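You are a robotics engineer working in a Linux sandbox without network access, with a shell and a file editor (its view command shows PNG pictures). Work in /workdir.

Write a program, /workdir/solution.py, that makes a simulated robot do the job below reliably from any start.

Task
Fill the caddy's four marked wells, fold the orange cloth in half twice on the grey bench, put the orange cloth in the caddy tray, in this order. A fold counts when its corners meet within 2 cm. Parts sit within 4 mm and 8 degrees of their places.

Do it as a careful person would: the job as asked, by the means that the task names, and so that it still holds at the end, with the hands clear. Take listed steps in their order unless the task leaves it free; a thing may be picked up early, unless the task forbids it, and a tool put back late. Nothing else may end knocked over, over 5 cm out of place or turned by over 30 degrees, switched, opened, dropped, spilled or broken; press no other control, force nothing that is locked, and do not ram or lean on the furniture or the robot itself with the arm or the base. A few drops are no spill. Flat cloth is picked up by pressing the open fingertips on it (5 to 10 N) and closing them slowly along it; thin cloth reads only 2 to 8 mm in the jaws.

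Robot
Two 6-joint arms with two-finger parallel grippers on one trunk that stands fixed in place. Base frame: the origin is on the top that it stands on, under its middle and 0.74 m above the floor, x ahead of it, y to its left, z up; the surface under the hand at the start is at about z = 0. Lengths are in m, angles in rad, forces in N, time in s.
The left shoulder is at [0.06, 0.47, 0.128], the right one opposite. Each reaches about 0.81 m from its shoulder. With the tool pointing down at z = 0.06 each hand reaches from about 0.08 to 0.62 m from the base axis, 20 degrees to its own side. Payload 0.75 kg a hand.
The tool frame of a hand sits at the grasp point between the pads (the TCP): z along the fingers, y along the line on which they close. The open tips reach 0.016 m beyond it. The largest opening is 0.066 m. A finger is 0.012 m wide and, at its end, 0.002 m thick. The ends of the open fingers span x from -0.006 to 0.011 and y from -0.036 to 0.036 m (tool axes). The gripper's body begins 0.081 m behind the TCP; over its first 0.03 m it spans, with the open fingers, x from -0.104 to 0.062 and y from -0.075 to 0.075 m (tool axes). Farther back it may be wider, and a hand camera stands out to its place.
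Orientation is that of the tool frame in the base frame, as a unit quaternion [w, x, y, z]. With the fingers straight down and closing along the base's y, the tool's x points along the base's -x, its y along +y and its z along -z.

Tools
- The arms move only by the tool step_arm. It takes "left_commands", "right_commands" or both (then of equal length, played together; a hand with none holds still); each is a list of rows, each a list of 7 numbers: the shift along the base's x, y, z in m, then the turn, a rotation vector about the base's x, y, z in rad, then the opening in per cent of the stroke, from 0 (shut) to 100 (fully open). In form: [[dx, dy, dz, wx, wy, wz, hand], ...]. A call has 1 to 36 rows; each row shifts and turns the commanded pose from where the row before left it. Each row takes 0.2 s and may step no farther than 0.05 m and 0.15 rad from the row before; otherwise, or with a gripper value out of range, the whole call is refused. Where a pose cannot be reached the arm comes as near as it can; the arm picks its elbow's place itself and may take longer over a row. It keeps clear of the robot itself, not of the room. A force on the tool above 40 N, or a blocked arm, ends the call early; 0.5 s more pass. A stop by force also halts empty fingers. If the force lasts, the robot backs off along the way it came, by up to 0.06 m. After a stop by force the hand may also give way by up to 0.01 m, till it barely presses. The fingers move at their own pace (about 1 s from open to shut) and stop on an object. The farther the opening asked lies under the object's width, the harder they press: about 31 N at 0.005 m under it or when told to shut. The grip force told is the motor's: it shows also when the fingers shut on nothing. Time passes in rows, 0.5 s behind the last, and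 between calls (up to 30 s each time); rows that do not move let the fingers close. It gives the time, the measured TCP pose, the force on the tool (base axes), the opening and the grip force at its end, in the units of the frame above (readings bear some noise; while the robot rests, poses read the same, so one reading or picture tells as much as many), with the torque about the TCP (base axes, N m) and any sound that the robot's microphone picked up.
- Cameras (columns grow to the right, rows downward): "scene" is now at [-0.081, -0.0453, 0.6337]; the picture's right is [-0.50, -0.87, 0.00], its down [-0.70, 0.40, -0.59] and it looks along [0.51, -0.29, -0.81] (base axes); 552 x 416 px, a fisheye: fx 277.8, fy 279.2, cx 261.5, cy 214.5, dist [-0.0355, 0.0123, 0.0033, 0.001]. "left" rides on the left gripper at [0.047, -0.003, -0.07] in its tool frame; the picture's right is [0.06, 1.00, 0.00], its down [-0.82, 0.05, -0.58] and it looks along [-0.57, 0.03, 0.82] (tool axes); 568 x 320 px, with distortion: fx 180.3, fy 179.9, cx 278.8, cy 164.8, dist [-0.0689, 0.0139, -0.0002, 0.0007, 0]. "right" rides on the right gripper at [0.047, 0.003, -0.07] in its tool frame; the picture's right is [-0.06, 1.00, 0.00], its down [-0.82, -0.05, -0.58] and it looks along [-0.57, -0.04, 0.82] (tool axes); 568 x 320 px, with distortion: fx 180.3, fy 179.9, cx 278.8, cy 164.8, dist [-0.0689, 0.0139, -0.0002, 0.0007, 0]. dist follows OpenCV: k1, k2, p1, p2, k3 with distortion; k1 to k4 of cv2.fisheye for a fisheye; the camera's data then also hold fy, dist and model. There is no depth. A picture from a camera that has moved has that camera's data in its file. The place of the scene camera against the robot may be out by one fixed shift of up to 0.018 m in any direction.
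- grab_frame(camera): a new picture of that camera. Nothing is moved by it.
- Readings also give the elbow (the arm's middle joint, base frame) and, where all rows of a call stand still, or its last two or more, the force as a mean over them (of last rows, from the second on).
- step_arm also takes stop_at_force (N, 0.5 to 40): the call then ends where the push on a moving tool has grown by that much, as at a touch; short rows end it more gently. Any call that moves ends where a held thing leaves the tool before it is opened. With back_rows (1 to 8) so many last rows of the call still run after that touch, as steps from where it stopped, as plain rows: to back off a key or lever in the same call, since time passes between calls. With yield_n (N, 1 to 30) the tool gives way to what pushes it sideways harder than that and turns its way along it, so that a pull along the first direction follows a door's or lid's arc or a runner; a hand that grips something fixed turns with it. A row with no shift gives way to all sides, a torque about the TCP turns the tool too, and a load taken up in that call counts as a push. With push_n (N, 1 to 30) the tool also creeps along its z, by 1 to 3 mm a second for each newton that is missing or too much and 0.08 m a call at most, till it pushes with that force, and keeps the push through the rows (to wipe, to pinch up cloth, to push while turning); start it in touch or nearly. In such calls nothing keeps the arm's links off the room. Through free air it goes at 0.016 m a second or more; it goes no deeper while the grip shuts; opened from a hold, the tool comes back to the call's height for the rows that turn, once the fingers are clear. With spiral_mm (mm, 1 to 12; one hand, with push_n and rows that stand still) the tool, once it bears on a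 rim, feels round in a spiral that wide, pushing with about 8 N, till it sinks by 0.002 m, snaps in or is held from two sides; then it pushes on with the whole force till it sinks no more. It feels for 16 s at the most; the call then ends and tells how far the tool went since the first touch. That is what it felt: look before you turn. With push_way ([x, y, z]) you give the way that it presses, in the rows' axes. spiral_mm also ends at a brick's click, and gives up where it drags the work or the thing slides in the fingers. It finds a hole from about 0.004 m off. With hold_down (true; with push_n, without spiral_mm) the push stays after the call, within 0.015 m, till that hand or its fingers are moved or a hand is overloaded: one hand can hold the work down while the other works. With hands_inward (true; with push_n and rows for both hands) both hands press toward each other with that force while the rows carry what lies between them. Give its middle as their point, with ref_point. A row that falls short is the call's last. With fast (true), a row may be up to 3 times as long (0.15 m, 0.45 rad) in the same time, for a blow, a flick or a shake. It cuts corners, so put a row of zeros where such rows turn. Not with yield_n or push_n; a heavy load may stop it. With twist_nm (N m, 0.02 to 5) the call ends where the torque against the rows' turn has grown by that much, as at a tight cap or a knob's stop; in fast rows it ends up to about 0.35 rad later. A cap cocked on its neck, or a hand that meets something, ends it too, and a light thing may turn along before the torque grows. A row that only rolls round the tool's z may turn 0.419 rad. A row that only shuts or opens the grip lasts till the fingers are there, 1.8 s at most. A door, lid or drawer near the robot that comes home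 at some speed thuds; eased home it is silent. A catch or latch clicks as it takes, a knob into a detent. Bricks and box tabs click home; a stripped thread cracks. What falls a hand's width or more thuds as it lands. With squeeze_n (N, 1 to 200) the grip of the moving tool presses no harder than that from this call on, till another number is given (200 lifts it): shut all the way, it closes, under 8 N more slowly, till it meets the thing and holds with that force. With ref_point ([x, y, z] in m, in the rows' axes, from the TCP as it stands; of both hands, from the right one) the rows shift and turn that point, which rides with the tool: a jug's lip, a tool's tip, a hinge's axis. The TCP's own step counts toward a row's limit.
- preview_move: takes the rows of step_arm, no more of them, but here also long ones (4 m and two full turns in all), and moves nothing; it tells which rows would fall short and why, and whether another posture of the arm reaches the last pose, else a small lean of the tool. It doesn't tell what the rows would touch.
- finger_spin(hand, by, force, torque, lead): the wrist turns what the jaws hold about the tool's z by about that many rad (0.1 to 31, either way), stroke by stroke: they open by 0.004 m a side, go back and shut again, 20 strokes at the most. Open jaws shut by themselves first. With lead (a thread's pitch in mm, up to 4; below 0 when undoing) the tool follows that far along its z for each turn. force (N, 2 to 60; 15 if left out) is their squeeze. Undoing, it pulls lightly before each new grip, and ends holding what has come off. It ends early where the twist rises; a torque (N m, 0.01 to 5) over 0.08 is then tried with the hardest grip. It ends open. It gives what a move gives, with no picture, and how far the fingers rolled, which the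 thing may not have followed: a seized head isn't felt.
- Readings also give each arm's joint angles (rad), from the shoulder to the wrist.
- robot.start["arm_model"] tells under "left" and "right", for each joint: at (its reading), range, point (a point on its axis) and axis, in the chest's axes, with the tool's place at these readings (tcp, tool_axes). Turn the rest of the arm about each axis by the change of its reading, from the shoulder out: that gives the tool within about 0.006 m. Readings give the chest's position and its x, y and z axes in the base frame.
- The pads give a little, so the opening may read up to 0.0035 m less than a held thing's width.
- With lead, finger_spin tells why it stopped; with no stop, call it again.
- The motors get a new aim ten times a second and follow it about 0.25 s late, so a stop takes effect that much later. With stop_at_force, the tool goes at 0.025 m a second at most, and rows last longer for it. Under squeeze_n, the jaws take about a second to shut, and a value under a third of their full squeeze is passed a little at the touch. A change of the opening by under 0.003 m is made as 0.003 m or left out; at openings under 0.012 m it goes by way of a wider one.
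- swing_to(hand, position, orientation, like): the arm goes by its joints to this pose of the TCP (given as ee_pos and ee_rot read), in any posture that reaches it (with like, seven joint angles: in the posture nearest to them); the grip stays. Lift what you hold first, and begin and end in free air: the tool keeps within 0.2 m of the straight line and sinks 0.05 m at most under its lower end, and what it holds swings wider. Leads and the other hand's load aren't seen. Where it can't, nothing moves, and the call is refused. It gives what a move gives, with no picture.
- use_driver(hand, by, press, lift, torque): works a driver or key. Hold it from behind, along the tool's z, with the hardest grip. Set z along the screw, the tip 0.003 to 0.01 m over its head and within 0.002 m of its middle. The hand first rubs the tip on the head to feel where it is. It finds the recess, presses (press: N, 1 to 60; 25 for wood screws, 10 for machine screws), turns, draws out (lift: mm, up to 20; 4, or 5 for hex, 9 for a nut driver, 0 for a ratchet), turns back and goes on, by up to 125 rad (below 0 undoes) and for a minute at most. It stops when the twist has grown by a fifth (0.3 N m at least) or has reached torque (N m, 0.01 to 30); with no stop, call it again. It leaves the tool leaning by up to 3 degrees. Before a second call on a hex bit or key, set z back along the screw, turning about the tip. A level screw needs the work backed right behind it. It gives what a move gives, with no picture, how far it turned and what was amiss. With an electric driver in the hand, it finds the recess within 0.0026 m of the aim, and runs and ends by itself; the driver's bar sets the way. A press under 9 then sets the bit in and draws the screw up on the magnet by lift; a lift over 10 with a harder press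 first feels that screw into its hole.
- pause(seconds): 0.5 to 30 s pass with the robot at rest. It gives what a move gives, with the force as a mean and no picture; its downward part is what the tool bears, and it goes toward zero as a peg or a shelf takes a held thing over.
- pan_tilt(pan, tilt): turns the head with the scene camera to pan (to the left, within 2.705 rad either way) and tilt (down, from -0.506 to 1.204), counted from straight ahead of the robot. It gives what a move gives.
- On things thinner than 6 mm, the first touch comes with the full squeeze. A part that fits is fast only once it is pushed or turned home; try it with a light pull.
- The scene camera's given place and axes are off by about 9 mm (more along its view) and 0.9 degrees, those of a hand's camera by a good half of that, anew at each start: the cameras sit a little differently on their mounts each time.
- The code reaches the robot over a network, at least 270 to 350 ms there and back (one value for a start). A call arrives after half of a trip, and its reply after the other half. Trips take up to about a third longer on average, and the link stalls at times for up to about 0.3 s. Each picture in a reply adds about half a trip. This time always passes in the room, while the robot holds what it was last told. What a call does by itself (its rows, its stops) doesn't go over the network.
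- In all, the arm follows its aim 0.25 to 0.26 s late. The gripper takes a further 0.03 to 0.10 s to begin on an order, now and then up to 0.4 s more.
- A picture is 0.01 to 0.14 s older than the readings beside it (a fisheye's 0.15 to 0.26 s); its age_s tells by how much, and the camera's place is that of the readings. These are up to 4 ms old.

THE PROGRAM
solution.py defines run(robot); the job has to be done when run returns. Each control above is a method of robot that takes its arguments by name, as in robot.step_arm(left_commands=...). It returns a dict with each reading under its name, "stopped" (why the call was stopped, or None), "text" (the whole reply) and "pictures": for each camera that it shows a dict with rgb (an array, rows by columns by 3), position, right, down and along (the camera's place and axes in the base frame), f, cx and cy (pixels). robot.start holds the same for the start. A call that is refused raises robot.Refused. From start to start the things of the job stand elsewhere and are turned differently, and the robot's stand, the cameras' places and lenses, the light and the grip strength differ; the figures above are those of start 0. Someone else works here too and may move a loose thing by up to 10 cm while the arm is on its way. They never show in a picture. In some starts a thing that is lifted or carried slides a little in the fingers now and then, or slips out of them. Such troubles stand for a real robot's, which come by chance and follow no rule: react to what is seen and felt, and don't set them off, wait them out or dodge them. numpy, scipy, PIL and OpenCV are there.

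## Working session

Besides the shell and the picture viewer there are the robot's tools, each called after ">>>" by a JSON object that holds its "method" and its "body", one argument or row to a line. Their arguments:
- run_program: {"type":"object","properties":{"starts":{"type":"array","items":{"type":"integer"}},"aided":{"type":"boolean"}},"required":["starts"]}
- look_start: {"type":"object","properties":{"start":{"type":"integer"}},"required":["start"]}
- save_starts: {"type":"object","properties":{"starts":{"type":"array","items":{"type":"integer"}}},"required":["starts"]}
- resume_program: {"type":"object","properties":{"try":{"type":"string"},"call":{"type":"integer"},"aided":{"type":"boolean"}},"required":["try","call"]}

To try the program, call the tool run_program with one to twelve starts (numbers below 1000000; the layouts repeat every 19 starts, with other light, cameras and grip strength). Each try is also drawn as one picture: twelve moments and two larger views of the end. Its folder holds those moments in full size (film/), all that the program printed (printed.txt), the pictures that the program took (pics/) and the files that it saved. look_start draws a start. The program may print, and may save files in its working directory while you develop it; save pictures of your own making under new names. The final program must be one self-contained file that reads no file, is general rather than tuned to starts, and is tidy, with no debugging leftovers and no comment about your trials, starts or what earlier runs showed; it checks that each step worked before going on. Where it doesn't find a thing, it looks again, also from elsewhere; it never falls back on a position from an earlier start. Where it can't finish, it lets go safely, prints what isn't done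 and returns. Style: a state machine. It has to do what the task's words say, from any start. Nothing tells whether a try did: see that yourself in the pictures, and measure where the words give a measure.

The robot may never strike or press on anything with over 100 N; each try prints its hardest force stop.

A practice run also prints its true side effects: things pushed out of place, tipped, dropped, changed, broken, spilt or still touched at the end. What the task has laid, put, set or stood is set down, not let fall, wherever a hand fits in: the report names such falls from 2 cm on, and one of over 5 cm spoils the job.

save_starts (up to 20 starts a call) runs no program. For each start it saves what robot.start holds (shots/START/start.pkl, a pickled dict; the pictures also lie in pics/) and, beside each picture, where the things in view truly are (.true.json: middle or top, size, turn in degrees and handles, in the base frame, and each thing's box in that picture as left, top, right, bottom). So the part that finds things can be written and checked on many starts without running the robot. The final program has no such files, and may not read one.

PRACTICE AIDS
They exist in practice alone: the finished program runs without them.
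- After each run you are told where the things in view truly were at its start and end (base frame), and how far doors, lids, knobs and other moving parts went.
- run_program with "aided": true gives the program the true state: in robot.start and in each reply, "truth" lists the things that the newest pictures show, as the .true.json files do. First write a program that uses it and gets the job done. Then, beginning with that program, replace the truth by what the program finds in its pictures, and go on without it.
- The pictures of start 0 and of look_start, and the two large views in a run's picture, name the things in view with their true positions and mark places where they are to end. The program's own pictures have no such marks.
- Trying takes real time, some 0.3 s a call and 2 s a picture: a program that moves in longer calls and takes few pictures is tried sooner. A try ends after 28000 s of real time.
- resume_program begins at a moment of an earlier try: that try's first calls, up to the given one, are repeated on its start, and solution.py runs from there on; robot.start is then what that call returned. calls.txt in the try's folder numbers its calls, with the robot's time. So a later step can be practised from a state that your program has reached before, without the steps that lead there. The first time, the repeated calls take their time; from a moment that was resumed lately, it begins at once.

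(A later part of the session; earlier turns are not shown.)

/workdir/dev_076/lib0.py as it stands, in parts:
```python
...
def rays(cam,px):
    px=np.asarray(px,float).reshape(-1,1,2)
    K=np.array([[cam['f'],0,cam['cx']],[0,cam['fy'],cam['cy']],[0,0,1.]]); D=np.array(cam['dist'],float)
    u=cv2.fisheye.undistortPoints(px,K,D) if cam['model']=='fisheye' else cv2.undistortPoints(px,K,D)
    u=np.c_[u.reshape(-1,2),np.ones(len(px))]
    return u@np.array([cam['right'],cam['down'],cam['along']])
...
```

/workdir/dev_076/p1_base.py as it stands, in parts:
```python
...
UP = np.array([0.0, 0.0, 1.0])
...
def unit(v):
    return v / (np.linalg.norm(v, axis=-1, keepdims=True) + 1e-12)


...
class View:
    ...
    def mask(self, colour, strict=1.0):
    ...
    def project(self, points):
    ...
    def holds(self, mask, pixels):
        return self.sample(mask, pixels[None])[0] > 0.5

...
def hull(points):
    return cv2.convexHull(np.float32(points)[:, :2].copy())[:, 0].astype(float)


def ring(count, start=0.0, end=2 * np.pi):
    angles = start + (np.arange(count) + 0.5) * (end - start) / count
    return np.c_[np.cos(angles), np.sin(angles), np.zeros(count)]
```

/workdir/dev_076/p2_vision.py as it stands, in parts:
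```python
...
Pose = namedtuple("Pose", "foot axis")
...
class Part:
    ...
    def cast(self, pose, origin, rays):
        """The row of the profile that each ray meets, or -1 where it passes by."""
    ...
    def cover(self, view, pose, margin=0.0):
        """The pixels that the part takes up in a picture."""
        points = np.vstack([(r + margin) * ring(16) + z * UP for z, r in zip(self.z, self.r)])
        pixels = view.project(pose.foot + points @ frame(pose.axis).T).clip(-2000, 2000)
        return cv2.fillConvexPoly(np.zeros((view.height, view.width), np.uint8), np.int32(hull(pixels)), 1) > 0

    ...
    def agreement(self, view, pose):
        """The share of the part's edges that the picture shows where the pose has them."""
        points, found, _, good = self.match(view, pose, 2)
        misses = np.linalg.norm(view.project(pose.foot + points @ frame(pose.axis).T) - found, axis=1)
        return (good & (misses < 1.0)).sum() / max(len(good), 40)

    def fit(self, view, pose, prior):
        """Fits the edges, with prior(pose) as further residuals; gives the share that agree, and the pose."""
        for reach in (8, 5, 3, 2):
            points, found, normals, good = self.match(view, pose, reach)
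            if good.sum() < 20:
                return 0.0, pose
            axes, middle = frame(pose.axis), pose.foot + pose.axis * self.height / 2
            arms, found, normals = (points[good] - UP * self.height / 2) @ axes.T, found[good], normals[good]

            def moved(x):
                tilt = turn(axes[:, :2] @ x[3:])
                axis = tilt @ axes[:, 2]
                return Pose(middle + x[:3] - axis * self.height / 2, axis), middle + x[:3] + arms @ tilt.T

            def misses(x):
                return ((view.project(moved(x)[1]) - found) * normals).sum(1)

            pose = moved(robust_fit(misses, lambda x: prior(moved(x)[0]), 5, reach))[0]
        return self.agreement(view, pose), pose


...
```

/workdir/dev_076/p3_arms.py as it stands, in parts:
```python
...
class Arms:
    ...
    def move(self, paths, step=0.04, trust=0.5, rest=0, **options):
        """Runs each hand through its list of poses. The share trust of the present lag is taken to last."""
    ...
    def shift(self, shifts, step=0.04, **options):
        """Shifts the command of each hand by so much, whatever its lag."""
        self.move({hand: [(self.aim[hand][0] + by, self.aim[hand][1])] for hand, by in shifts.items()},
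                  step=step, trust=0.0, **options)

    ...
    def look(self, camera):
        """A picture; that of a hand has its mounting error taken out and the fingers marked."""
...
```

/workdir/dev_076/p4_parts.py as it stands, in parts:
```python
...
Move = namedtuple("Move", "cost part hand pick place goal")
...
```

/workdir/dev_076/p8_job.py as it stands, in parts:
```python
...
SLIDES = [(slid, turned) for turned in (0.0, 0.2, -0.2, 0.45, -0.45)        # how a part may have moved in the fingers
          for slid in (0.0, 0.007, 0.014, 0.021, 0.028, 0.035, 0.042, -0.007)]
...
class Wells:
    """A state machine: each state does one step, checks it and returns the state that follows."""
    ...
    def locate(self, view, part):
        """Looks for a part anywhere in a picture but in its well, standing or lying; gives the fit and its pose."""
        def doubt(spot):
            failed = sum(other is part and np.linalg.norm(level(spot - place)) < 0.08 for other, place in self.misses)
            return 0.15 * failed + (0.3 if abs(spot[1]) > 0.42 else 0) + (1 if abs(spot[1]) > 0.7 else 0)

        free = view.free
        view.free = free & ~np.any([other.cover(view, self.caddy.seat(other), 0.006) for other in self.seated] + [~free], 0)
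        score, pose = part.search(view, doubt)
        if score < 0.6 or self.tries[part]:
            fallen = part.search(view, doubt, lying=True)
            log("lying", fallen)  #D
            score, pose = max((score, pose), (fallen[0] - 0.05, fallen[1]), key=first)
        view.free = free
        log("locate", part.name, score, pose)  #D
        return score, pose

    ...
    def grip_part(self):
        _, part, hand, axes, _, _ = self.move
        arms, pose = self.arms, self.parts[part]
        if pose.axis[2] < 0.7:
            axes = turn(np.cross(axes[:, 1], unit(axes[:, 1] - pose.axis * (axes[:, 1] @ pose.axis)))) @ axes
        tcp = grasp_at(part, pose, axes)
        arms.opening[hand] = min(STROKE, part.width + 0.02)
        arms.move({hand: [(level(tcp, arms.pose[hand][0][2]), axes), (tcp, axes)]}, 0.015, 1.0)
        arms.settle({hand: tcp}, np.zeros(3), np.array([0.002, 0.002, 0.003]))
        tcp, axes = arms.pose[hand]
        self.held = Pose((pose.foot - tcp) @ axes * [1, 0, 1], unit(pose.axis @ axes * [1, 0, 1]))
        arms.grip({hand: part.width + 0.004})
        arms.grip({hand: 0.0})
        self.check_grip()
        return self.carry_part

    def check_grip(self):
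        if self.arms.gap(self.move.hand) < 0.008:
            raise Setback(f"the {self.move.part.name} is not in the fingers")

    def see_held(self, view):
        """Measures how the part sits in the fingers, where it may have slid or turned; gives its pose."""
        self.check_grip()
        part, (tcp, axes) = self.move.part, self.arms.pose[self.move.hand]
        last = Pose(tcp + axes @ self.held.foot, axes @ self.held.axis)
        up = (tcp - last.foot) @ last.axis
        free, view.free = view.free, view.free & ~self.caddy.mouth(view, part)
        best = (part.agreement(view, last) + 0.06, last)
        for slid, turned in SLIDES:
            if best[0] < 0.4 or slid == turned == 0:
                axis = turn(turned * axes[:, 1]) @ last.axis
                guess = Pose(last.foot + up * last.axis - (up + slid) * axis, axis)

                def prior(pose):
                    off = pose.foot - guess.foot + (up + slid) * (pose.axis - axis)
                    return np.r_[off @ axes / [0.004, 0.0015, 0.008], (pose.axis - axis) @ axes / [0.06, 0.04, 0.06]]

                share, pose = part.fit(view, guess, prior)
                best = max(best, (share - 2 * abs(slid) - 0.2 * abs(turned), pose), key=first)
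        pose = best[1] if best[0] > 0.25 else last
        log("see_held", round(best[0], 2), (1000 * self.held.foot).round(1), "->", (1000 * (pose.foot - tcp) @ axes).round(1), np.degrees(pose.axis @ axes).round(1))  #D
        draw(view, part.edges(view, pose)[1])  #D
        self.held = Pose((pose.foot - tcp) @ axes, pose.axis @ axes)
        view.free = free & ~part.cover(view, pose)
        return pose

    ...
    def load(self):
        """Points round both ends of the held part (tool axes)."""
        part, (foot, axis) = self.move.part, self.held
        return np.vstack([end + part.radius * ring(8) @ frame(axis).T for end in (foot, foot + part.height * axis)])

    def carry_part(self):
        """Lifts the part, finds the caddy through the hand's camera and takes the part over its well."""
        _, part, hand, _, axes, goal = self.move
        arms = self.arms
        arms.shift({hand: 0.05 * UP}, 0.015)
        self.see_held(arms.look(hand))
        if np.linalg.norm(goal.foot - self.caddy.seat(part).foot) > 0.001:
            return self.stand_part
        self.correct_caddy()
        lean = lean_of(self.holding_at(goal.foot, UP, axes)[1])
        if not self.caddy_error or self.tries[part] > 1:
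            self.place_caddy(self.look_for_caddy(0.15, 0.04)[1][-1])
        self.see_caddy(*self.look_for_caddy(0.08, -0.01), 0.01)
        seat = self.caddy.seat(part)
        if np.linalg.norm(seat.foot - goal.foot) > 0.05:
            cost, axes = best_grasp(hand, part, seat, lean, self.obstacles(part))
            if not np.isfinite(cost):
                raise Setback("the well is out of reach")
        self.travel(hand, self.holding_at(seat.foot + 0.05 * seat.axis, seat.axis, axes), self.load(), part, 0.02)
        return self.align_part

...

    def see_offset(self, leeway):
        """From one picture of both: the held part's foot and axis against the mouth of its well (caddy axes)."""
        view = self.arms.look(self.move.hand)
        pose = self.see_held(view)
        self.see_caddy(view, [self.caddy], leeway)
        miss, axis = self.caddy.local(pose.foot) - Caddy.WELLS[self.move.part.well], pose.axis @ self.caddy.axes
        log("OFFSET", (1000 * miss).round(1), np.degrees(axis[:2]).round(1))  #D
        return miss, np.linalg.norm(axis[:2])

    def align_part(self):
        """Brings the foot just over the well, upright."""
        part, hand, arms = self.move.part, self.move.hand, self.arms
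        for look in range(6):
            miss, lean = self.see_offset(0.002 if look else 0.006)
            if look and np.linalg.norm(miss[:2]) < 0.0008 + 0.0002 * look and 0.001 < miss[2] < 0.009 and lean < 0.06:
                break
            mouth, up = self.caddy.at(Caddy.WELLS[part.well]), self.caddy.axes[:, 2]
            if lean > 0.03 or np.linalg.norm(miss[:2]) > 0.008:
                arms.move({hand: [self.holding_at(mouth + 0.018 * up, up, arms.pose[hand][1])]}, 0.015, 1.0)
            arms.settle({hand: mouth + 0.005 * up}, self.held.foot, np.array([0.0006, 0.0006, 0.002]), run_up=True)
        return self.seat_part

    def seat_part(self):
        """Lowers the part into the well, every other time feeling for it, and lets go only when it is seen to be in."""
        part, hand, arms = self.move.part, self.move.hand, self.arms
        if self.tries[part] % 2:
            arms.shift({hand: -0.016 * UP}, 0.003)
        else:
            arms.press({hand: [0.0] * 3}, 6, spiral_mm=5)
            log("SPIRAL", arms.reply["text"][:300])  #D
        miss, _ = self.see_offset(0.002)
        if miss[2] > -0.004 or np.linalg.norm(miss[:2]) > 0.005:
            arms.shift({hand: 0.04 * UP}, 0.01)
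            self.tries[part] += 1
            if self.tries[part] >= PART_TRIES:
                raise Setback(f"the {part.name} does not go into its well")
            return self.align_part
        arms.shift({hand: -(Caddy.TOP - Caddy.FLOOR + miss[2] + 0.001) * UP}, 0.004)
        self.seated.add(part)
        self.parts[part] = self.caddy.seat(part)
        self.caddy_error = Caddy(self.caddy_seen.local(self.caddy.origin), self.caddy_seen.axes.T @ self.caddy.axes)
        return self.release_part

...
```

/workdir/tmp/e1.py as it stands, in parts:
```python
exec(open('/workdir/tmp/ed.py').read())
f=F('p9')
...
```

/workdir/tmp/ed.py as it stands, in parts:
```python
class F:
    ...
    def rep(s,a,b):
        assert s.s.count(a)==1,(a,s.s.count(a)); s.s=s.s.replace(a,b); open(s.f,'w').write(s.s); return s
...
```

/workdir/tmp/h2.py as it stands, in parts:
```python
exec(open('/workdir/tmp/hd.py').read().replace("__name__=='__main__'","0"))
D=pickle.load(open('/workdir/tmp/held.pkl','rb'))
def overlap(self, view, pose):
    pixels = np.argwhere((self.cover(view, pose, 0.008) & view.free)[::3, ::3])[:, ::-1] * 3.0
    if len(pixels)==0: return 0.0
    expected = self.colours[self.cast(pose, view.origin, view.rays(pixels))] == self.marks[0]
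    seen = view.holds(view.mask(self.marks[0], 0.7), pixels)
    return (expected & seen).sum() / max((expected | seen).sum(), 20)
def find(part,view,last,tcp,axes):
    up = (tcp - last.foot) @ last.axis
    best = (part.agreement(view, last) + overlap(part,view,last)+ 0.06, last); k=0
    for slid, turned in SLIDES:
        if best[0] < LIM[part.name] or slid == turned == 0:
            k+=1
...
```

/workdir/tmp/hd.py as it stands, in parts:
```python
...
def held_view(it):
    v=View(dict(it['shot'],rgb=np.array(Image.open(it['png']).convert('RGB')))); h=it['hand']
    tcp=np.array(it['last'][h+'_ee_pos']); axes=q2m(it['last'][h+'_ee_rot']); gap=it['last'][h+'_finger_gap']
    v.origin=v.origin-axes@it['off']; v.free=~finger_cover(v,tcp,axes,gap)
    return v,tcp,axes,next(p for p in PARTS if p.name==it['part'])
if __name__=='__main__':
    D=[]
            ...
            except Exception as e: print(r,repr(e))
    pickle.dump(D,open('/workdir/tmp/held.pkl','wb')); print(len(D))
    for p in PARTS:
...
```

View /workdir/tmp/a.png

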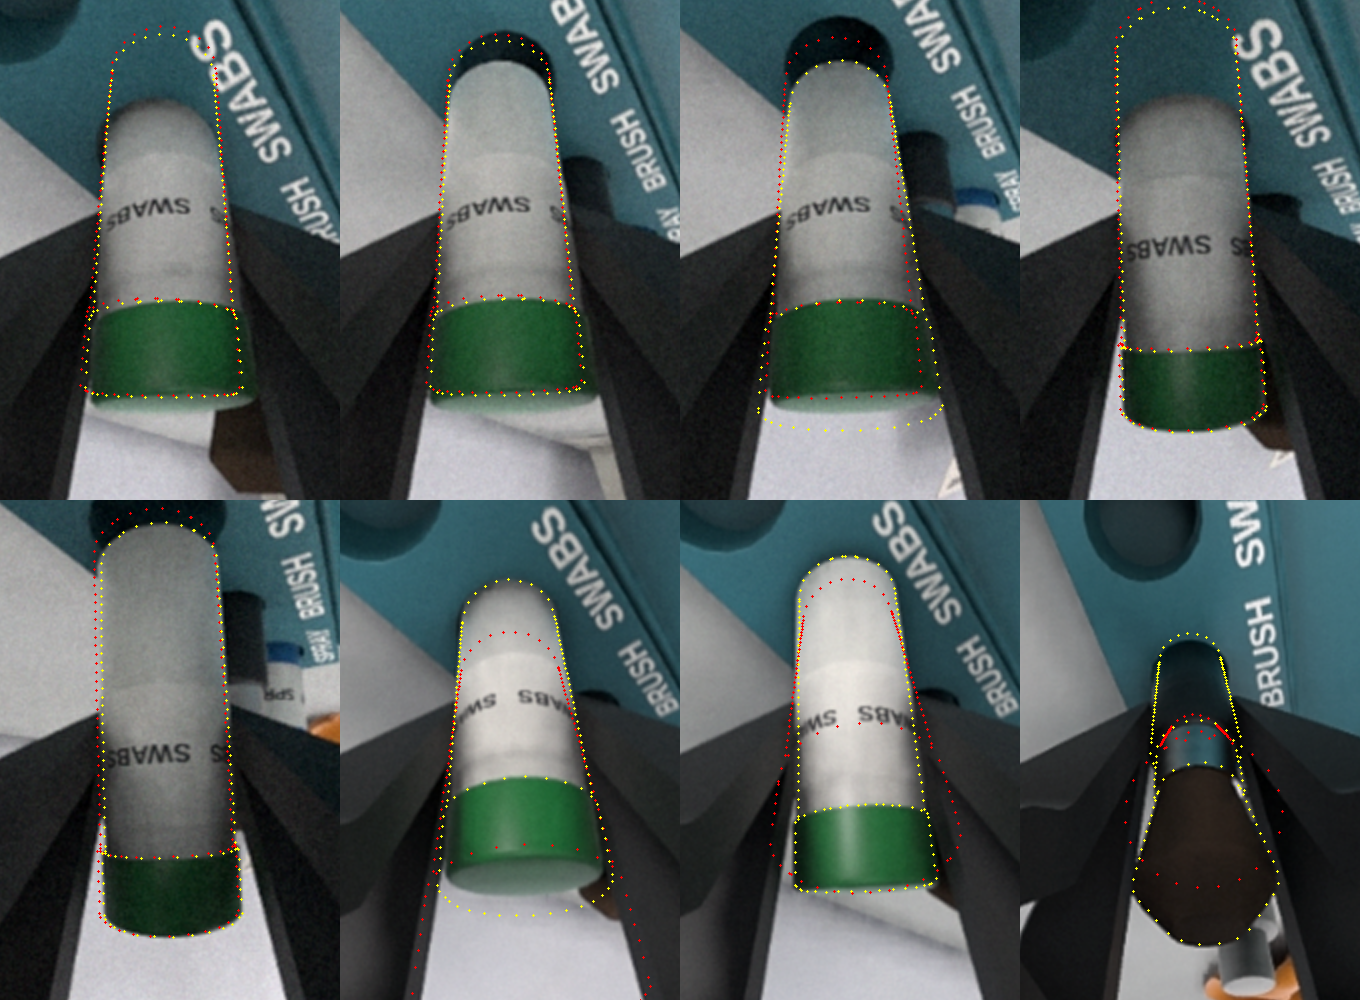

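```bash
cd /workdir; python - <<'E'
exec(open('/workdir/tmp/ed.py').read())
F('p2').rep('''    def fit(self, view, pose, prior):
        """Fits the edges, with prior''','''    def overlap(self, view, pose):
        """How well the patch of the part's own colour lies where the pose has it (1 at best)."""
        pixels = 3.0 * np.argwhere((self.cover(view, pose, 0.008) & view.free)[::3, ::3])[:, ::-1]
        if len(pixels) == 0:
            return 0.0
        expected = self.colours[self.cast(pose, view.origin, view.rays(pixels))] == self.marks[0]
        seen = view.holds(view.mask(self.marks[0], 0.7), pixels)
        return (expected & seen).sum() / max((expected | seen).sum(), 20)

    def fit(self, view, pose, prior):
        """Fits the edges, with prior''')
f=F('p8')
f.rep('''    def see_held(self, view):
        """Measures how the part sits in the fingers, where it may have slid or turned; gives its pose."""''','''    def see_held(self, view, lowered=False, jolted=False):
        """Measures how the part sits in the fingers, where it may have slid or turned; gives its pose.

        The mouth of the well is left out if it may hide the foot, or if the foot is as dark as the well."""''')
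f.rep('''        free, view.free = view.free, view.free & ~self.caddy.mouth(view, part)
        best = (part.agreement(view, last) + 0.06, last)
        for slid, turned in SLIDES:
            if best[0] < 0.4 or slid == turned == 0:''','''        free = view.free
        if lowered or part.colours[0] == "black":
            view.free = free & ~self.caddy.mouth(view, part)
        best = (part.agreement(view, last) + part.overlap(view, last) + 0.06, last)
        for slid, turned in SLIDES:
            if best[0] < (1.7 if jolted else 1.1) or slid == turned == 0:''')
f.rep('''best = max(best, (share - 2 * abs(slid) - 0.2 * abs(turned), pose), key=first)
        pose = best[1] if best[0] > 0.25 else last''','''best = max(best, (share + part.overlap(view, pose) - 3 * abs(slid) - 0.3 * abs(turned), pose), key=first)
        pose = best[1] if best[0] > 0.6 else last''')
f.rep('''    def see_offset(self, leeway):
        """From one picture of both: the held part's foot and axis against the mouth of its well (caddy axes)."""
        view = self.arms.look(self.move.hand)
        pose = self.see_held(view)''','''    def see_offset(self, leeway, **how):
        """From one picture of both: the held part's foot and axis against the mouth of its well (caddy axes)."""
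        view = self.arms.look(self.move.hand)
        pose = self.see_held(view, **how)''')
f.rep("self.see_offset(0.002 if look else 0.006)","self.see_offset(0.002 if look else 0.006, jolted=not look and self.tries[\"seat\"] > 0)")
f.rep('''        if self.tries[part] % 2:
            arms.shift({hand: -0.016 * UP}, 0.003)''','''        self.tries["seat"] += 1
        if self.tries["seat"] % 2:
            arms.shift({hand: -0.016 * UP}, 0.003)''')
f.rep('''        miss, _ = self.see_offset(0.002)
        if miss[2] > -0.004 or np.linalg.norm(miss[:2]) > 0.005:''','''        miss, _ = self.see_offset(0.002, lowered=True)
        if miss[2] > -0.004 or np.linalg.norm(miss[:2]) > 0.003 - 0.45 * miss[2]:''')
f.rep('''        self.check_grip()
        return self.carry_part''','''        self.check_grip()
        self.tries["seat"] = 0
        return self.carry_part''')
E
cat > tmp/h3.py <<'E'
exec(open('/workdir/tmp/hd.py').read().replace("__name__=='__main__'","0"))
D=pickle.load(open('/workdir/tmp/held.pkl','rb'))
log=draw=lambda *a,**k:None
class C:
    def mouth(s,view,part): return s.m
sel=[d for d in D if d['state']=='align_part' and not d['run'].endswith(('076_start14','076_start15','039_start4'))][::5]
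for it in sel:
    v,tcp,axes,part=held_view(it); w=Wells.__new__(Wells); w.check_grip=lambda:0
    w.move=Move(0,part,it['hand'],0,0,0); w.arms=C(); w.arms.pose={it['hand']:(tcp,axes)}
    w.held=Pose(it['after'][0],unit(it['after'][1])); w.caddy=C()
    old=Pose(tcp+axes@w.held.foot,axes@w.held.axis)
    m=np.zeros((v.height,v.width),np.uint8); cv2.fillConvexPoly(m,np.int32(hull(v.project(old.foot-0.005*UP+(part.radius+0.005)*ring(16)))),1); w.caddy.m=m>0
    t=time.time(); pose=w.see_held(v,jolted=True)
    print(it['run'][14:],it['n'],part.name[:5],it['score'],(1000*(pose.foot-old.foot)).round(1),round(np.degrees(np.arccos(min(1,pose.axis@old.axis))),1),round(time.time()-t,1),flush=True)
E
grep -n 'Move = ' dev/*.py; nohup python tmp/h3.py > tmp/h3.txt 2>&1 &
sleep 1; cat dev/p9_fold.py | sed -n 1,330p
```

```text
dev/p4_parts.py:3:Move = namedtuple("Move", "cost part hand pick place goal")
# ---------------------------------------------------------------- the cloth's part of the job

AHEAD, LEFT = way(0.0), way(np.pi / 2)
NEAR, MIDDLE, FAR = 0.15, 0.365, 0.62       # along the lane in which the cloth is worked
# Ways of the fingertips that hold the cloth, as distance from the lane's middle and height: to hang it up, to lay
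# its lower half down, to come back over that half, and to lay all of it down.
HANG = ((-0.175, 0.31), (-0.175, 0.29))
TRAIL = ((-0.175, 0.27), (-0.115, 0.24), (-0.025, 0.215), (0.075, 0.125), (0.115, 0.11))
RETURN = ((0.075, 0.125), (0.03, 0.095), (0.005, 0.05))
SPREAD = ((0.175, 0.31), (0.175, 0.27), (0.055, 0.22), (-0.085, 0.07), (-0.122, 0.04), (-0.13, 0.015))
STOW = ((-0.12, 0.042), (-0.03, 0.04), (0.05, 0.025), (0.05, 0.014))     # the same from the tray's middle
CLOSING = np.linspace(JAWS, 0.0, 9)[1:]     # the openings of a pinch, row by row
CLOTH_TRIES = 24
LAYER = 0.001                               # the cloth's thickness under a fingertip

# The way of the fingertips that fold the strip, as distance from the pinch, height and pitch.
FLIP = ((0.03, 0.055), (0.0, 0.095), (0.07, 0.11, 0.1), (0.125, 0.09, 0.3), (0.17, 0.055, 0.35), (0.175, 0.04, 0.35))
GATHER = 0.004                              # how far a pinch draws a corner in
SHORT, LOW = 0.028, 0.015                   # the fingertips let go that far short of the lower corners, and that low
HIGH = 0.04                                 # they take aim at a height where they do not drag the lower half along
SPINE_BITE = 0.04                           # the width of the folded cloth that is gathered to carry it
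UNROLL = 0.037                              # the strip's end is let go that far short of its other end
LEAD = 0.007                                # the strip's top layer lies that far ahead, as its fold will take less cloth

Hold = namedtuple("Hold", "origin along span")      # both hands hold an edge; the cloth lay farther along the track
Lead = namedtuple("Lead", "edge goal facing depth")     # to bring the edge of a folded cloth to a goal, facing a way


class Job(Wells):

    def __init__(self, robot):
        super().__init__(robot)
        self.tilts = {hand: [] for hand in HANDS}
        self.drift = np.zeros(3)        # where the hands find the cloth against where the scene camera has it
        self.lane = None
        self.outline = self.plans = self.lead = self.hold = self.insets = self.targets = None
        self.way_back = None            # the state that lays the held cloth down again after a setback
        self.creases = []               # for each fold made, the way that its crease faces
        self.drags = []                 # from where to where corners have been dragged since the cloth was lifted

    # ------------------------------------------------------------ seeing the cloth

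    def see_cloth(self):
        """Takes the cloth's outline from the scene camera, and finds the strip of bench that has most room for it."""
        view = self.overview()
        self.map_clutter(view, but_cloth=True)
        view.free = ~np.any([part.cover(view, pose, 0.01) for part, pose in self.parts.items()], 0)
        view.origin = view.origin + self.drift
        self.outline = Outline(view, np.array([0.36, 0.12, 0.0]), 0.36, 0.002)
        show(self.outline, self.outline.corners(), name="s")  #D
        self.clutter[:, :2] += self.drift[:2]
        self.correct_caddy()
        obstacles = self.obstacles()
        beside = obstacles[(obstacles[:, 0] > 0.15) & (obstacles[:, 0] < 0.54)]
        ys = np.arange(0.0, 0.17, 0.005)
        room = (np.abs(beside[:, 1] - ys[:, None]) - beside[:, 2]).min(1)
        self.lane = ys[np.argmax(np.minimum(room, 0.2) - 0.01 * ys)]
        log("lane", self.lane, room.max(), self.drift)  #D

    def see_corner(self, hand, corner, reach, merge=0.0):
        """The corner as a hand's camera shows it, within reach of where it was expected. Tips that near are merged."""
        outline = Outline(self.arms.look(hand), corner.tip, 0.11, 0.001)
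        found = outline.corners(0.035) if corner.score > VAGUE else [
            corner._replace(tip=point) for point in outline.points[outline.seen]]
        found = [c for c in found if np.linalg.norm(c.tip - corner.tip) < reach and c.inward @ corner.inward > 0.7]
        show(outline, found[:3], [corner.tip], "h")  #D
        if not found:
            raise Setback("the cloth's corner is not where it was")
        best = max(found, key=lambda c: c.score - np.linalg.norm(c.tip - corner.tip) / reach)
        return best._replace(tip=np.mean([c.tip for c in found if np.linalg.norm(c.tip - best.tip) <= merge], 0))

    def sight(self, plans):
        """Looks at each hand's corner from two heights. How the corner seems to shift tells how the hand truly leans."""
        arms, sighted = self.arms, {}
        self.reach_for({hand: (pinch_at(plan)[0] + 0.1 * plan.axes[:, 2] / plan.axes[2, 2], plan.axes)
                        for hand, plan in plans.items()}, STROKE)
        far = {hand: plan._replace(corner=self.see_corner(hand, plan.corner, 0.05)) for hand, plan in plans.items()}
        heights = {hand: arms.pose[hand][0][2] for hand in plans}
        arms.move({hand: [(pinch_at(plan)[0] + 0.025 * UP, plan.axes)] for hand, plan in far.items()}, 0.025, 1.0)
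        for hand, (cost, before, axes) in far.items():
            corner = self.see_corner(hand, before, 0.02)
            slope = (before.tip - corner.tip) / (heights[hand] - arms.pose[hand][0][2])
            across = axes[:, 1] @ turn(outward(hand, corner.tip) * UP)
            if min(before.score, corner.score) > 0.4 and np.linalg.norm(slope) < 0.15:
                self.tilts[hand].append((across, slope @ axes[:, 1]))
            tilt = self.tilt(hand, corner.tip, axes)
            log("corner", hand, round(before.score, 2), round(corner.score, 2), corner.tip, "off", (1000 * (corner.tip - plans[hand].corner.tip)).round(), "vis %.1f used %.1f" % (np.degrees(slope @ axes[:, 1]), np.degrees(tilt @ axes[:, 1])), "true", near_truth(corner.tip))  #D
            corner = corner._replace(tip=corner.tip - 0.025 * tilt)
            sighted[hand] = Pinch(cost, corner, turn(np.cross(tilt, UP)) @ axes)
        self.drift += 0.5 * np.mean([sighted[hand].corner.tip - plans[hand].corner.tip for hand in plans], 0)
        return sighted

    def tilt(self, hand, point, axes):
        """How a hand truly leans along the line of its jaws, from its sightings; later ones count more."""
        rows = np.array([np.r_[across[:2], slope] for across, slope in self.tilts[hand]]).reshape(-1, 3)
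        rows = np.vstack([rows * 0.7 ** np.arange(len(rows))[::-1, None], 0.15 * np.eye(2, 3)])
        across = axes[:, 1] @ turn(outward(hand, point) * UP)
        return np.linalg.lstsq(rows[:, :2], rows[:, 2], rcond=None)[0] @ across[:2] * axes[:, 1]

    def see_targets(self, guesses, reach):
        """Finds the corners of the lower half, for the held ones to meet; tells how many of them were in sight."""
        seen = {}
        for hand, guess in guesses.items():
            with suppress(Setback):
                seen[hand] = self.see_corner(hand, guess._replace(score=1.0), reach, 0.026)
        off = sum(seen[hand].tip - guesses[hand].tip for hand in seen)
        self.targets = {hand: seen.get(hand, guess._replace(tip=guess.tip + off)) for hand, guess in guesses.items()}
        log("LOWER", len(seen), [(round(c.score, 2), c.tip, near_truth(c.tip)) for c in self.targets.values()])  #D
        return len(seen)

    # ------------------------------------------------------------ handling the cloth

    def reach_for(self, goals, opening):
        """Takes each hand, its jaws that far open, to a pose over whatever stands between."""
        paths = {}
        for hand, goal in goals.items():
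            self.arms.opening[hand] = opening
            poses = route(hand, self.arms.pose[hand], goal, hand_points(STROKE), self.obstacles())
            paths[hand] = poses + poses[-1:] * (4 - len(poses))
        self.arms.move(paths, 0.045)

    def slide(self, paths, force):
        """Presses the fingertips on the cloth at each path's first pose and draws it along through the others."""
        arms = self.arms
        arms.move({hand: [(poses[0][0] + 0.009 * UP, poses[0][1])] for hand, poses in paths.items()}, 0.02, 1.0)
        arms.touch(paths, force)
        arms.move({hand: [(level(point, arms.aim[hand][0][2]), axes) for point, axes in poses[1:]]
                   for hand, poses in paths.items()}, 0.015, 0.0, push_n=force, push_way=[0, 0, -1])
        arms.aim.update({hand: arms.pose[hand] for hand in paths})
        arms.shift({hand: 0.08 * UP for hand in paths}, 0.03)

    def iron(self, middle, out):
        """Flattens the kinks that the pinches have left: one fingertip pins the cloth, the other strokes out over its edge."""
        arms, poses = self.arms, abreast(middle - 0.022 * out, out, self.hold.span + 0.016, -0.07)
        arms.opening.update({hand: 0.004 for hand in HANDS})
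        arms.move({hand: [(tcp + height * UP, axes) for height in (0.05, 0.05, 0.05, 0.01)]
                   for hand, (tcp, axes) in poses.items()}, 0.02, 1.0)
        arms.touch(HANDS, 5)
        T("pressed")  #D
        ramp = np.linspace(0.004, STROKE, 11)
        arms.press({hand: ramp[1:] for hand in HANDS}, 5, shifts={hand: (ramp[1] - ramp[0]) / 2 * out for hand in HANDS})
        arms.shift({hand: 0.06 * UP for hand in HANDS}, 0.03)
        T("ironed")  #D

    def pinch(self, poses, sweeps, layers):
        """Gathers an edge of so many layers. The inner fingertip pins it, and the outer one sweeps in along the bench."""
        arms = self.arms
        goals = {hand: tcp + 0.007 * UP for hand, (tcp, _) in poses.items()}
        arms.opening.update({hand: JAWS for hand in poses})
        arms.move({hand: [(goals[hand], axes)] for hand, (_, axes) in poses.items()}, 0.01, 1.0)
        arms.settle(goals, np.zeros(3), np.array([0.003, 0.003, 0.006]))
        arms.touch(poses, 7)
        arms.level_jaws(poses, 7)
        for hand in poses: log("touch", hand, (1000 * (arms.pose[hand][0] - poses[hand][0]) @ poses[hand][1]).round(1))  #D
        dips = np.diff(LAYER * layers / np.maximum(np.r_[JAWS, CLOSING - 0.008], 0.014))
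        for _ in range(4):
            rest = CLOSING < max(0.004, min(map(arms.gap, poses)) - 0.003)
            try:
                arms.press({hand: CLOSING[rest] for hand in poses}, 7,
                           shifts={hand: JAWS / 2 / len(CLOSING) * sweep for hand, sweep in sweeps.items()},
                           turns={hand: np.outer(dips[rest], np.cross(sweep, UP)) for hand, sweep in sweeps.items()})
                break
            except Setback:
                pass
        arms.grip({hand: 0.0 for hand in poses}, 2)
        for hand in poses: log("closed", hand, (1000 * (arms.pose[hand][0] - poses[hand][0]) @ poses[hand][1]).round(1), arms.gap(hand))  #D

    def pinch_edge(self, layers):
        """Pinches both ends of the planned edge and peels it off the bench; gives the pinches and their spots."""
        arms, plans = self.arms, self.sight(self.plans)
        T("before")  #D
        self.pinch({hand: pinch_at(plan) for hand, plan in plans.items()},
                   {hand: sweep_of(plan) for hand, plan in plans.items()}, layers)
        spots = {hand: level(arms.point(hand, TIP)) for hand in HANDS}
        self.insets = {hand: (spots[hand] - plan.corner.tip) @ facing(plan.axes) - GATHER for hand, plan in plans.items()}
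        arms.shift({hand: 0.035 * UP + 0.02 * sweep_of(plan) for hand, plan in plans.items()}, 0.015)
        T("peeled"); log("PINCH", round(1000 * np.linalg.norm(spots["left"] - spots["right"])), self.insets, [round(p.corner.score, 2) for p in plans.values()])  #D
        try:
            self.check_hold(HANDS)
        except Setback:
            arms.shift({hand: -0.016 * UP - 0.03 * sweep_of(plan) for hand, plan in plans.items()}, 0.01)
            self.let_go({hand: -sweep_of(plan) for hand, plan in plans.items()})
            raise
        return plans, spots["left"], spots["right"]

    def check_hold(self, hands):
        for hand in hands: log("HOLD", hand, self.arms.gap(hand), self.arms.squeeze(hand), near_truth(self.arms.point(hand, TIP)))  #D
        if not all(self.arms.gap(hand) > 0.0006 and self.arms.squeeze(hand) > 2.5 for hand in hands):
            raise Setback("the cloth is not in the fingers")

    def check_bare(self, corner):
        """Looks whether a layer has stayed behind where the strip's open corner lay."""
        view, along = self.arms.look("left"), self.hold.along
        snap(view, "w")  #D
        spots = view.project([corner.tip + a * along + b * np.cross(along, UP)
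                              for a, b in product(np.linspace(0.0, 0.035, 8), np.linspace(0.0, 0.05, 9))])
        log("BARE", view.holds(view.mask("orange") & view.free, spots).mean(), view.holds(view.free, spots).mean())  #D
        if view.holds(view.mask("orange") & view.free, spots).mean() > 0.1:
            raise Setback("a layer of the cloth has stayed behind")

    def carry_edge(self, stations, step, **options):
        """Takes the edge that both hands hold along its track, through stations of distance, height and any pitch."""
        origin, along, span = self.hold
        poses = [abreast(origin + distance * along + height * UP, along, span, *pitch) for distance, height, *pitch in stations]
        self.arms.move({hand: [pose[hand] for pose in poses] for hand in HANDS}, step, **options)

    def lower_edge(self, stations):
        """Takes the held edge through these stations and exactly to the last."""
        self.carry_edge(stations, 0.01, trust=1.0)
        goals = {hand: tcp + axes @ TIP for hand, (tcp, axes) in self.arms.aim.items()}
        self.arms.settle(goals, TIP, np.array([0.002, 0.002, 0.003]))
        T("down"); log("  tips", [self.arms.point(h, TIP) for h in HANDS], [self.arms.gap(h) for h in HANDS])  #D

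    def let_go(self, outs):
        """Opens each pinch toward the cloth's edge, which unrolls from the fingers, and lifts the hands."""
        self.way_back = None
        self.arms.work_jaws({hand: np.linspace(0.01, JAWS, 6) for hand in outs},
                            {hand: np.tile(JAWS / 12 * out, (6, 1)) for hand, out in outs.items()})
        T("opened")  #D
        self.arms.shift({hand: 0.06 * UP for hand in outs}, 0.03)

    # ------------------------------------------------------------ deciding what the cloth needs

    def survey_cloth(self):
        self.tries["cloth"] += 1
        self.see_cloth()
        log("AREA", round(self.outline.area / SIDE ** 2, 2), len(self.creases), [(round(s.flaw), round(1000 * s.span)) for s in self.outline.sides()], [(round(float(e.flaw), 1), round(np.degrees(bearing(e.out)))) for e in self.outline.hems(9)[:2]]); T("survey")  #D
        while self.creases and not self.outline.is_folded(len(self.creases)):
            log("UNDONE")  #D
            self.creases.pop()
        if self.tries["cloth"] > CLOTH_TRIES or self.tries["setback"] >= SETBACKS:
            return None
        return (self.judge_open, self.judge_strip, self.judge_square)[len(self.creases)]

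    def judge_open(self):
        """A cloth that shows a whole side is taken up by it. Any other is dragged, or lifted by a part of a side."""
        dragged = len(self.drags) >= (1 if self.tries["lift"] else 3)
        for edge in self.outline.hems() + (self.outline.stretches()[:3] if dragged else []):
            self.plans = pinch_pair(edge, self.obstacles())
            if self.plans:
                log("PAIR", round(edge.flaw, 1), round(1000 * edge.span), round(np.degrees(bearing(edge.out))), [(round(p.cost, 1), round(np.degrees(bearing(facing(p.axes)))), round(np.degrees(lean_of(p.axes)))) for p in self.plans.values()])  #D
                return self.lift_cloth
        return self.drag_cloth

    def judge_strip(self):
        """The strip is folded away from the robot, with the first crease on the right."""
        end = max(self.outline.sides(), key=lambda side: side.out @ np.cross(self.creases[0], UP))
        along, obstacles = -end.out, self.obstacles()
        goals = np.array([[0.21, self.lane + y, 0.0] for y in np.arange(-0.04, 0.06, 0.01)])
        costs = np.minimum([flip_cost(goal, AHEAD, obstacles) for goal in goals], 15)
        self.lead = Lead(end, goals[gaussian_filter1d(costs, 1.5, mode="nearest").argmin()], -AHEAD, SIDE)
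        log("ENDCOST", flip_cost(end.middle, along, obstacles), end.middle, along, self.lead.goal, costs.min())  #D
        ready = along[0] > 0.95 and flip_cost(end.middle, along, obstacles) < costs.min() + 5
        return self.lift_strip if ready else self.turn_strip

    def judge_square(self):
        """The folded cloth is brought up beside the tray, with its spine, the first crease, ahead."""
        edge = max(self.outline.sides(), key=lambda side: side.out @ self.creases[0])
        pull = way(self.caddy.yaw) * -np.sign(self.caddy.axes[1, 0])
        self.lead = Lead(edge, level(self.caddy.at(Caddy.TRAY)) - 0.17 * pull, pull, SIDE / 2)
        ready = edge.out @ pull > 0.95 and np.linalg.norm(edge.middle - self.lead.goal) < 0.04
        return self.take_square if ready else self.turn_square

    # ------------------------------------------------------------ opening the cloth

    def drag_cloth(self):
        """Drags a corner along the bench to an end of the lane, which draws the cloth open."""
        arms, hand, middle, options = self.arms, "left", self.outline.middle, []
        ends = [corner.tip for hem in self.outline.hems() for corner in (hem.left, hem.right)]
        for corner, far in product(self.outline.corners(), (False, True)):
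            goal = np.array([FAR, self.lane, 0.0] if far else [NEAR, min(self.lane, 0.06), 0.0])
            gain = np.linalg.norm(goal - middle) - np.linalg.norm(corner.tip - middle)
            out = unit(corner.tip - middle) @ unit(goal - middle)
            useful = not self.drags if far else any(np.allclose(corner.tip, end) for end in ends)
            repeats = sum(np.linalg.norm(np.r_[corner.tip, goal] - drag) < 0.05 for drag in self.drags)
            cost = 2 * (1 - out) ** 2 - 5 * corner.score - 50 * min(gain, 0.15) - 4 * useful + 4 * repeats
            cost += 20 * (np.linalg.norm(goal - corner.tip) < (0.18 if far else 0.05))
            options.append((cost, corner, goal))
        _, corner, goal = min(options, key=first)
        self.drags.append(np.r_[corner.tip, goal])
        log("DRAG", round(corner.score, 2), corner.tip, goal)  #D
        plan = Pinch(0.0, corner, tool_axes(outward(hand, corner.tip)))
        try:
            plan = self.sight({hand: plan})[hand]
        except Setback:
            pass
        spot = plan.corner.tip + 0.018 * plan.corner.inward - plan.axes @ TIP
        arms.opening[hand] = 0.004
        arms.move({hand: [(spot + 0.05 * UP, plan.axes)]}, 0.02, 1.0, rest=4)
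        self.slide({hand: [(spot, plan.axes), (goal, plan.axes)]}, 5)
        return self.survey_cloth

    def lift_cloth(self):
        """Takes the open cloth up by an edge and draws that taut. Only a whole side of a flat cloth will do for the fold."""
        self.tries["lift"] += 1
        self.drags = []
        plans, left, right = self.pinch_edge(1)
        span, most = np.linalg.norm(left - right), SIDE - sum(self.insets.values()) - 0.003
        score = min(plan.corner.score for plan in plans.values())
        ripples = 0.0 if score <= VAGUE or span < most - 0.06 else 0.03 if score > 0.3 else 0.012
        sense = np.sign(np.cross(sweep_of(plans["left"]), left - right)[2])
        self.raise_edge(Hold(level([MIDDLE, self.lane]), sense * AHEAD, min(span + ripples, most)),
                        (left + right) / 2 + 0.06 * sweep_of(plans["left"]))
        whole = ripples and span + ripples > most - 0.004 * self.tries["lift"]
        flat = self.outline.area > (0.95 - 0.04 * self.tries["lift"]) * SIDE ** 2
        return self.lay_half if whole and flat else self.spread_cloth

    def raise_edge(self, hold, place):
        """Brings the held edge over the lane, near a place."""
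        self.hold, self.way_back, self.tries["lay"] = hold, self.spread_cloth, 0
        self.carry_edge([(np.clip((place - hold.origin) @ hold.along, -0.14, 0.1), 0.18)], 0.025)

    def spread_cloth(self):
        """Lays all of the hanging cloth down again."""
        origin, along, _ = self.hold
        self.carry_edge([((self.arms.point("left", TIP) - origin) @ along, 0.2), SPREAD[0]], 0.035, rest=6)
        self.carry_edge(SPREAD[1:-2], 0.02)
        self.lower_edge(SPREAD[-2:])
        self.let_go({hand: -along for hand in HANDS})
        self.iron(origin + SPREAD[-1][0] * along, -along)
        return self.survey_cloth

    # ------------------------------------------------------------ folding

    def lay_half(self):
        """Lays the hanging cloth's lower half face down, and looks whether its corners have come to lie flat."""
        arms, along, guesses = self.arms, self.hold.along, {}
        self.tries["lay"] += 1
        self.carry_edge(HANG, 0.035, rest=6)
        self.check_hold(HANDS)
```

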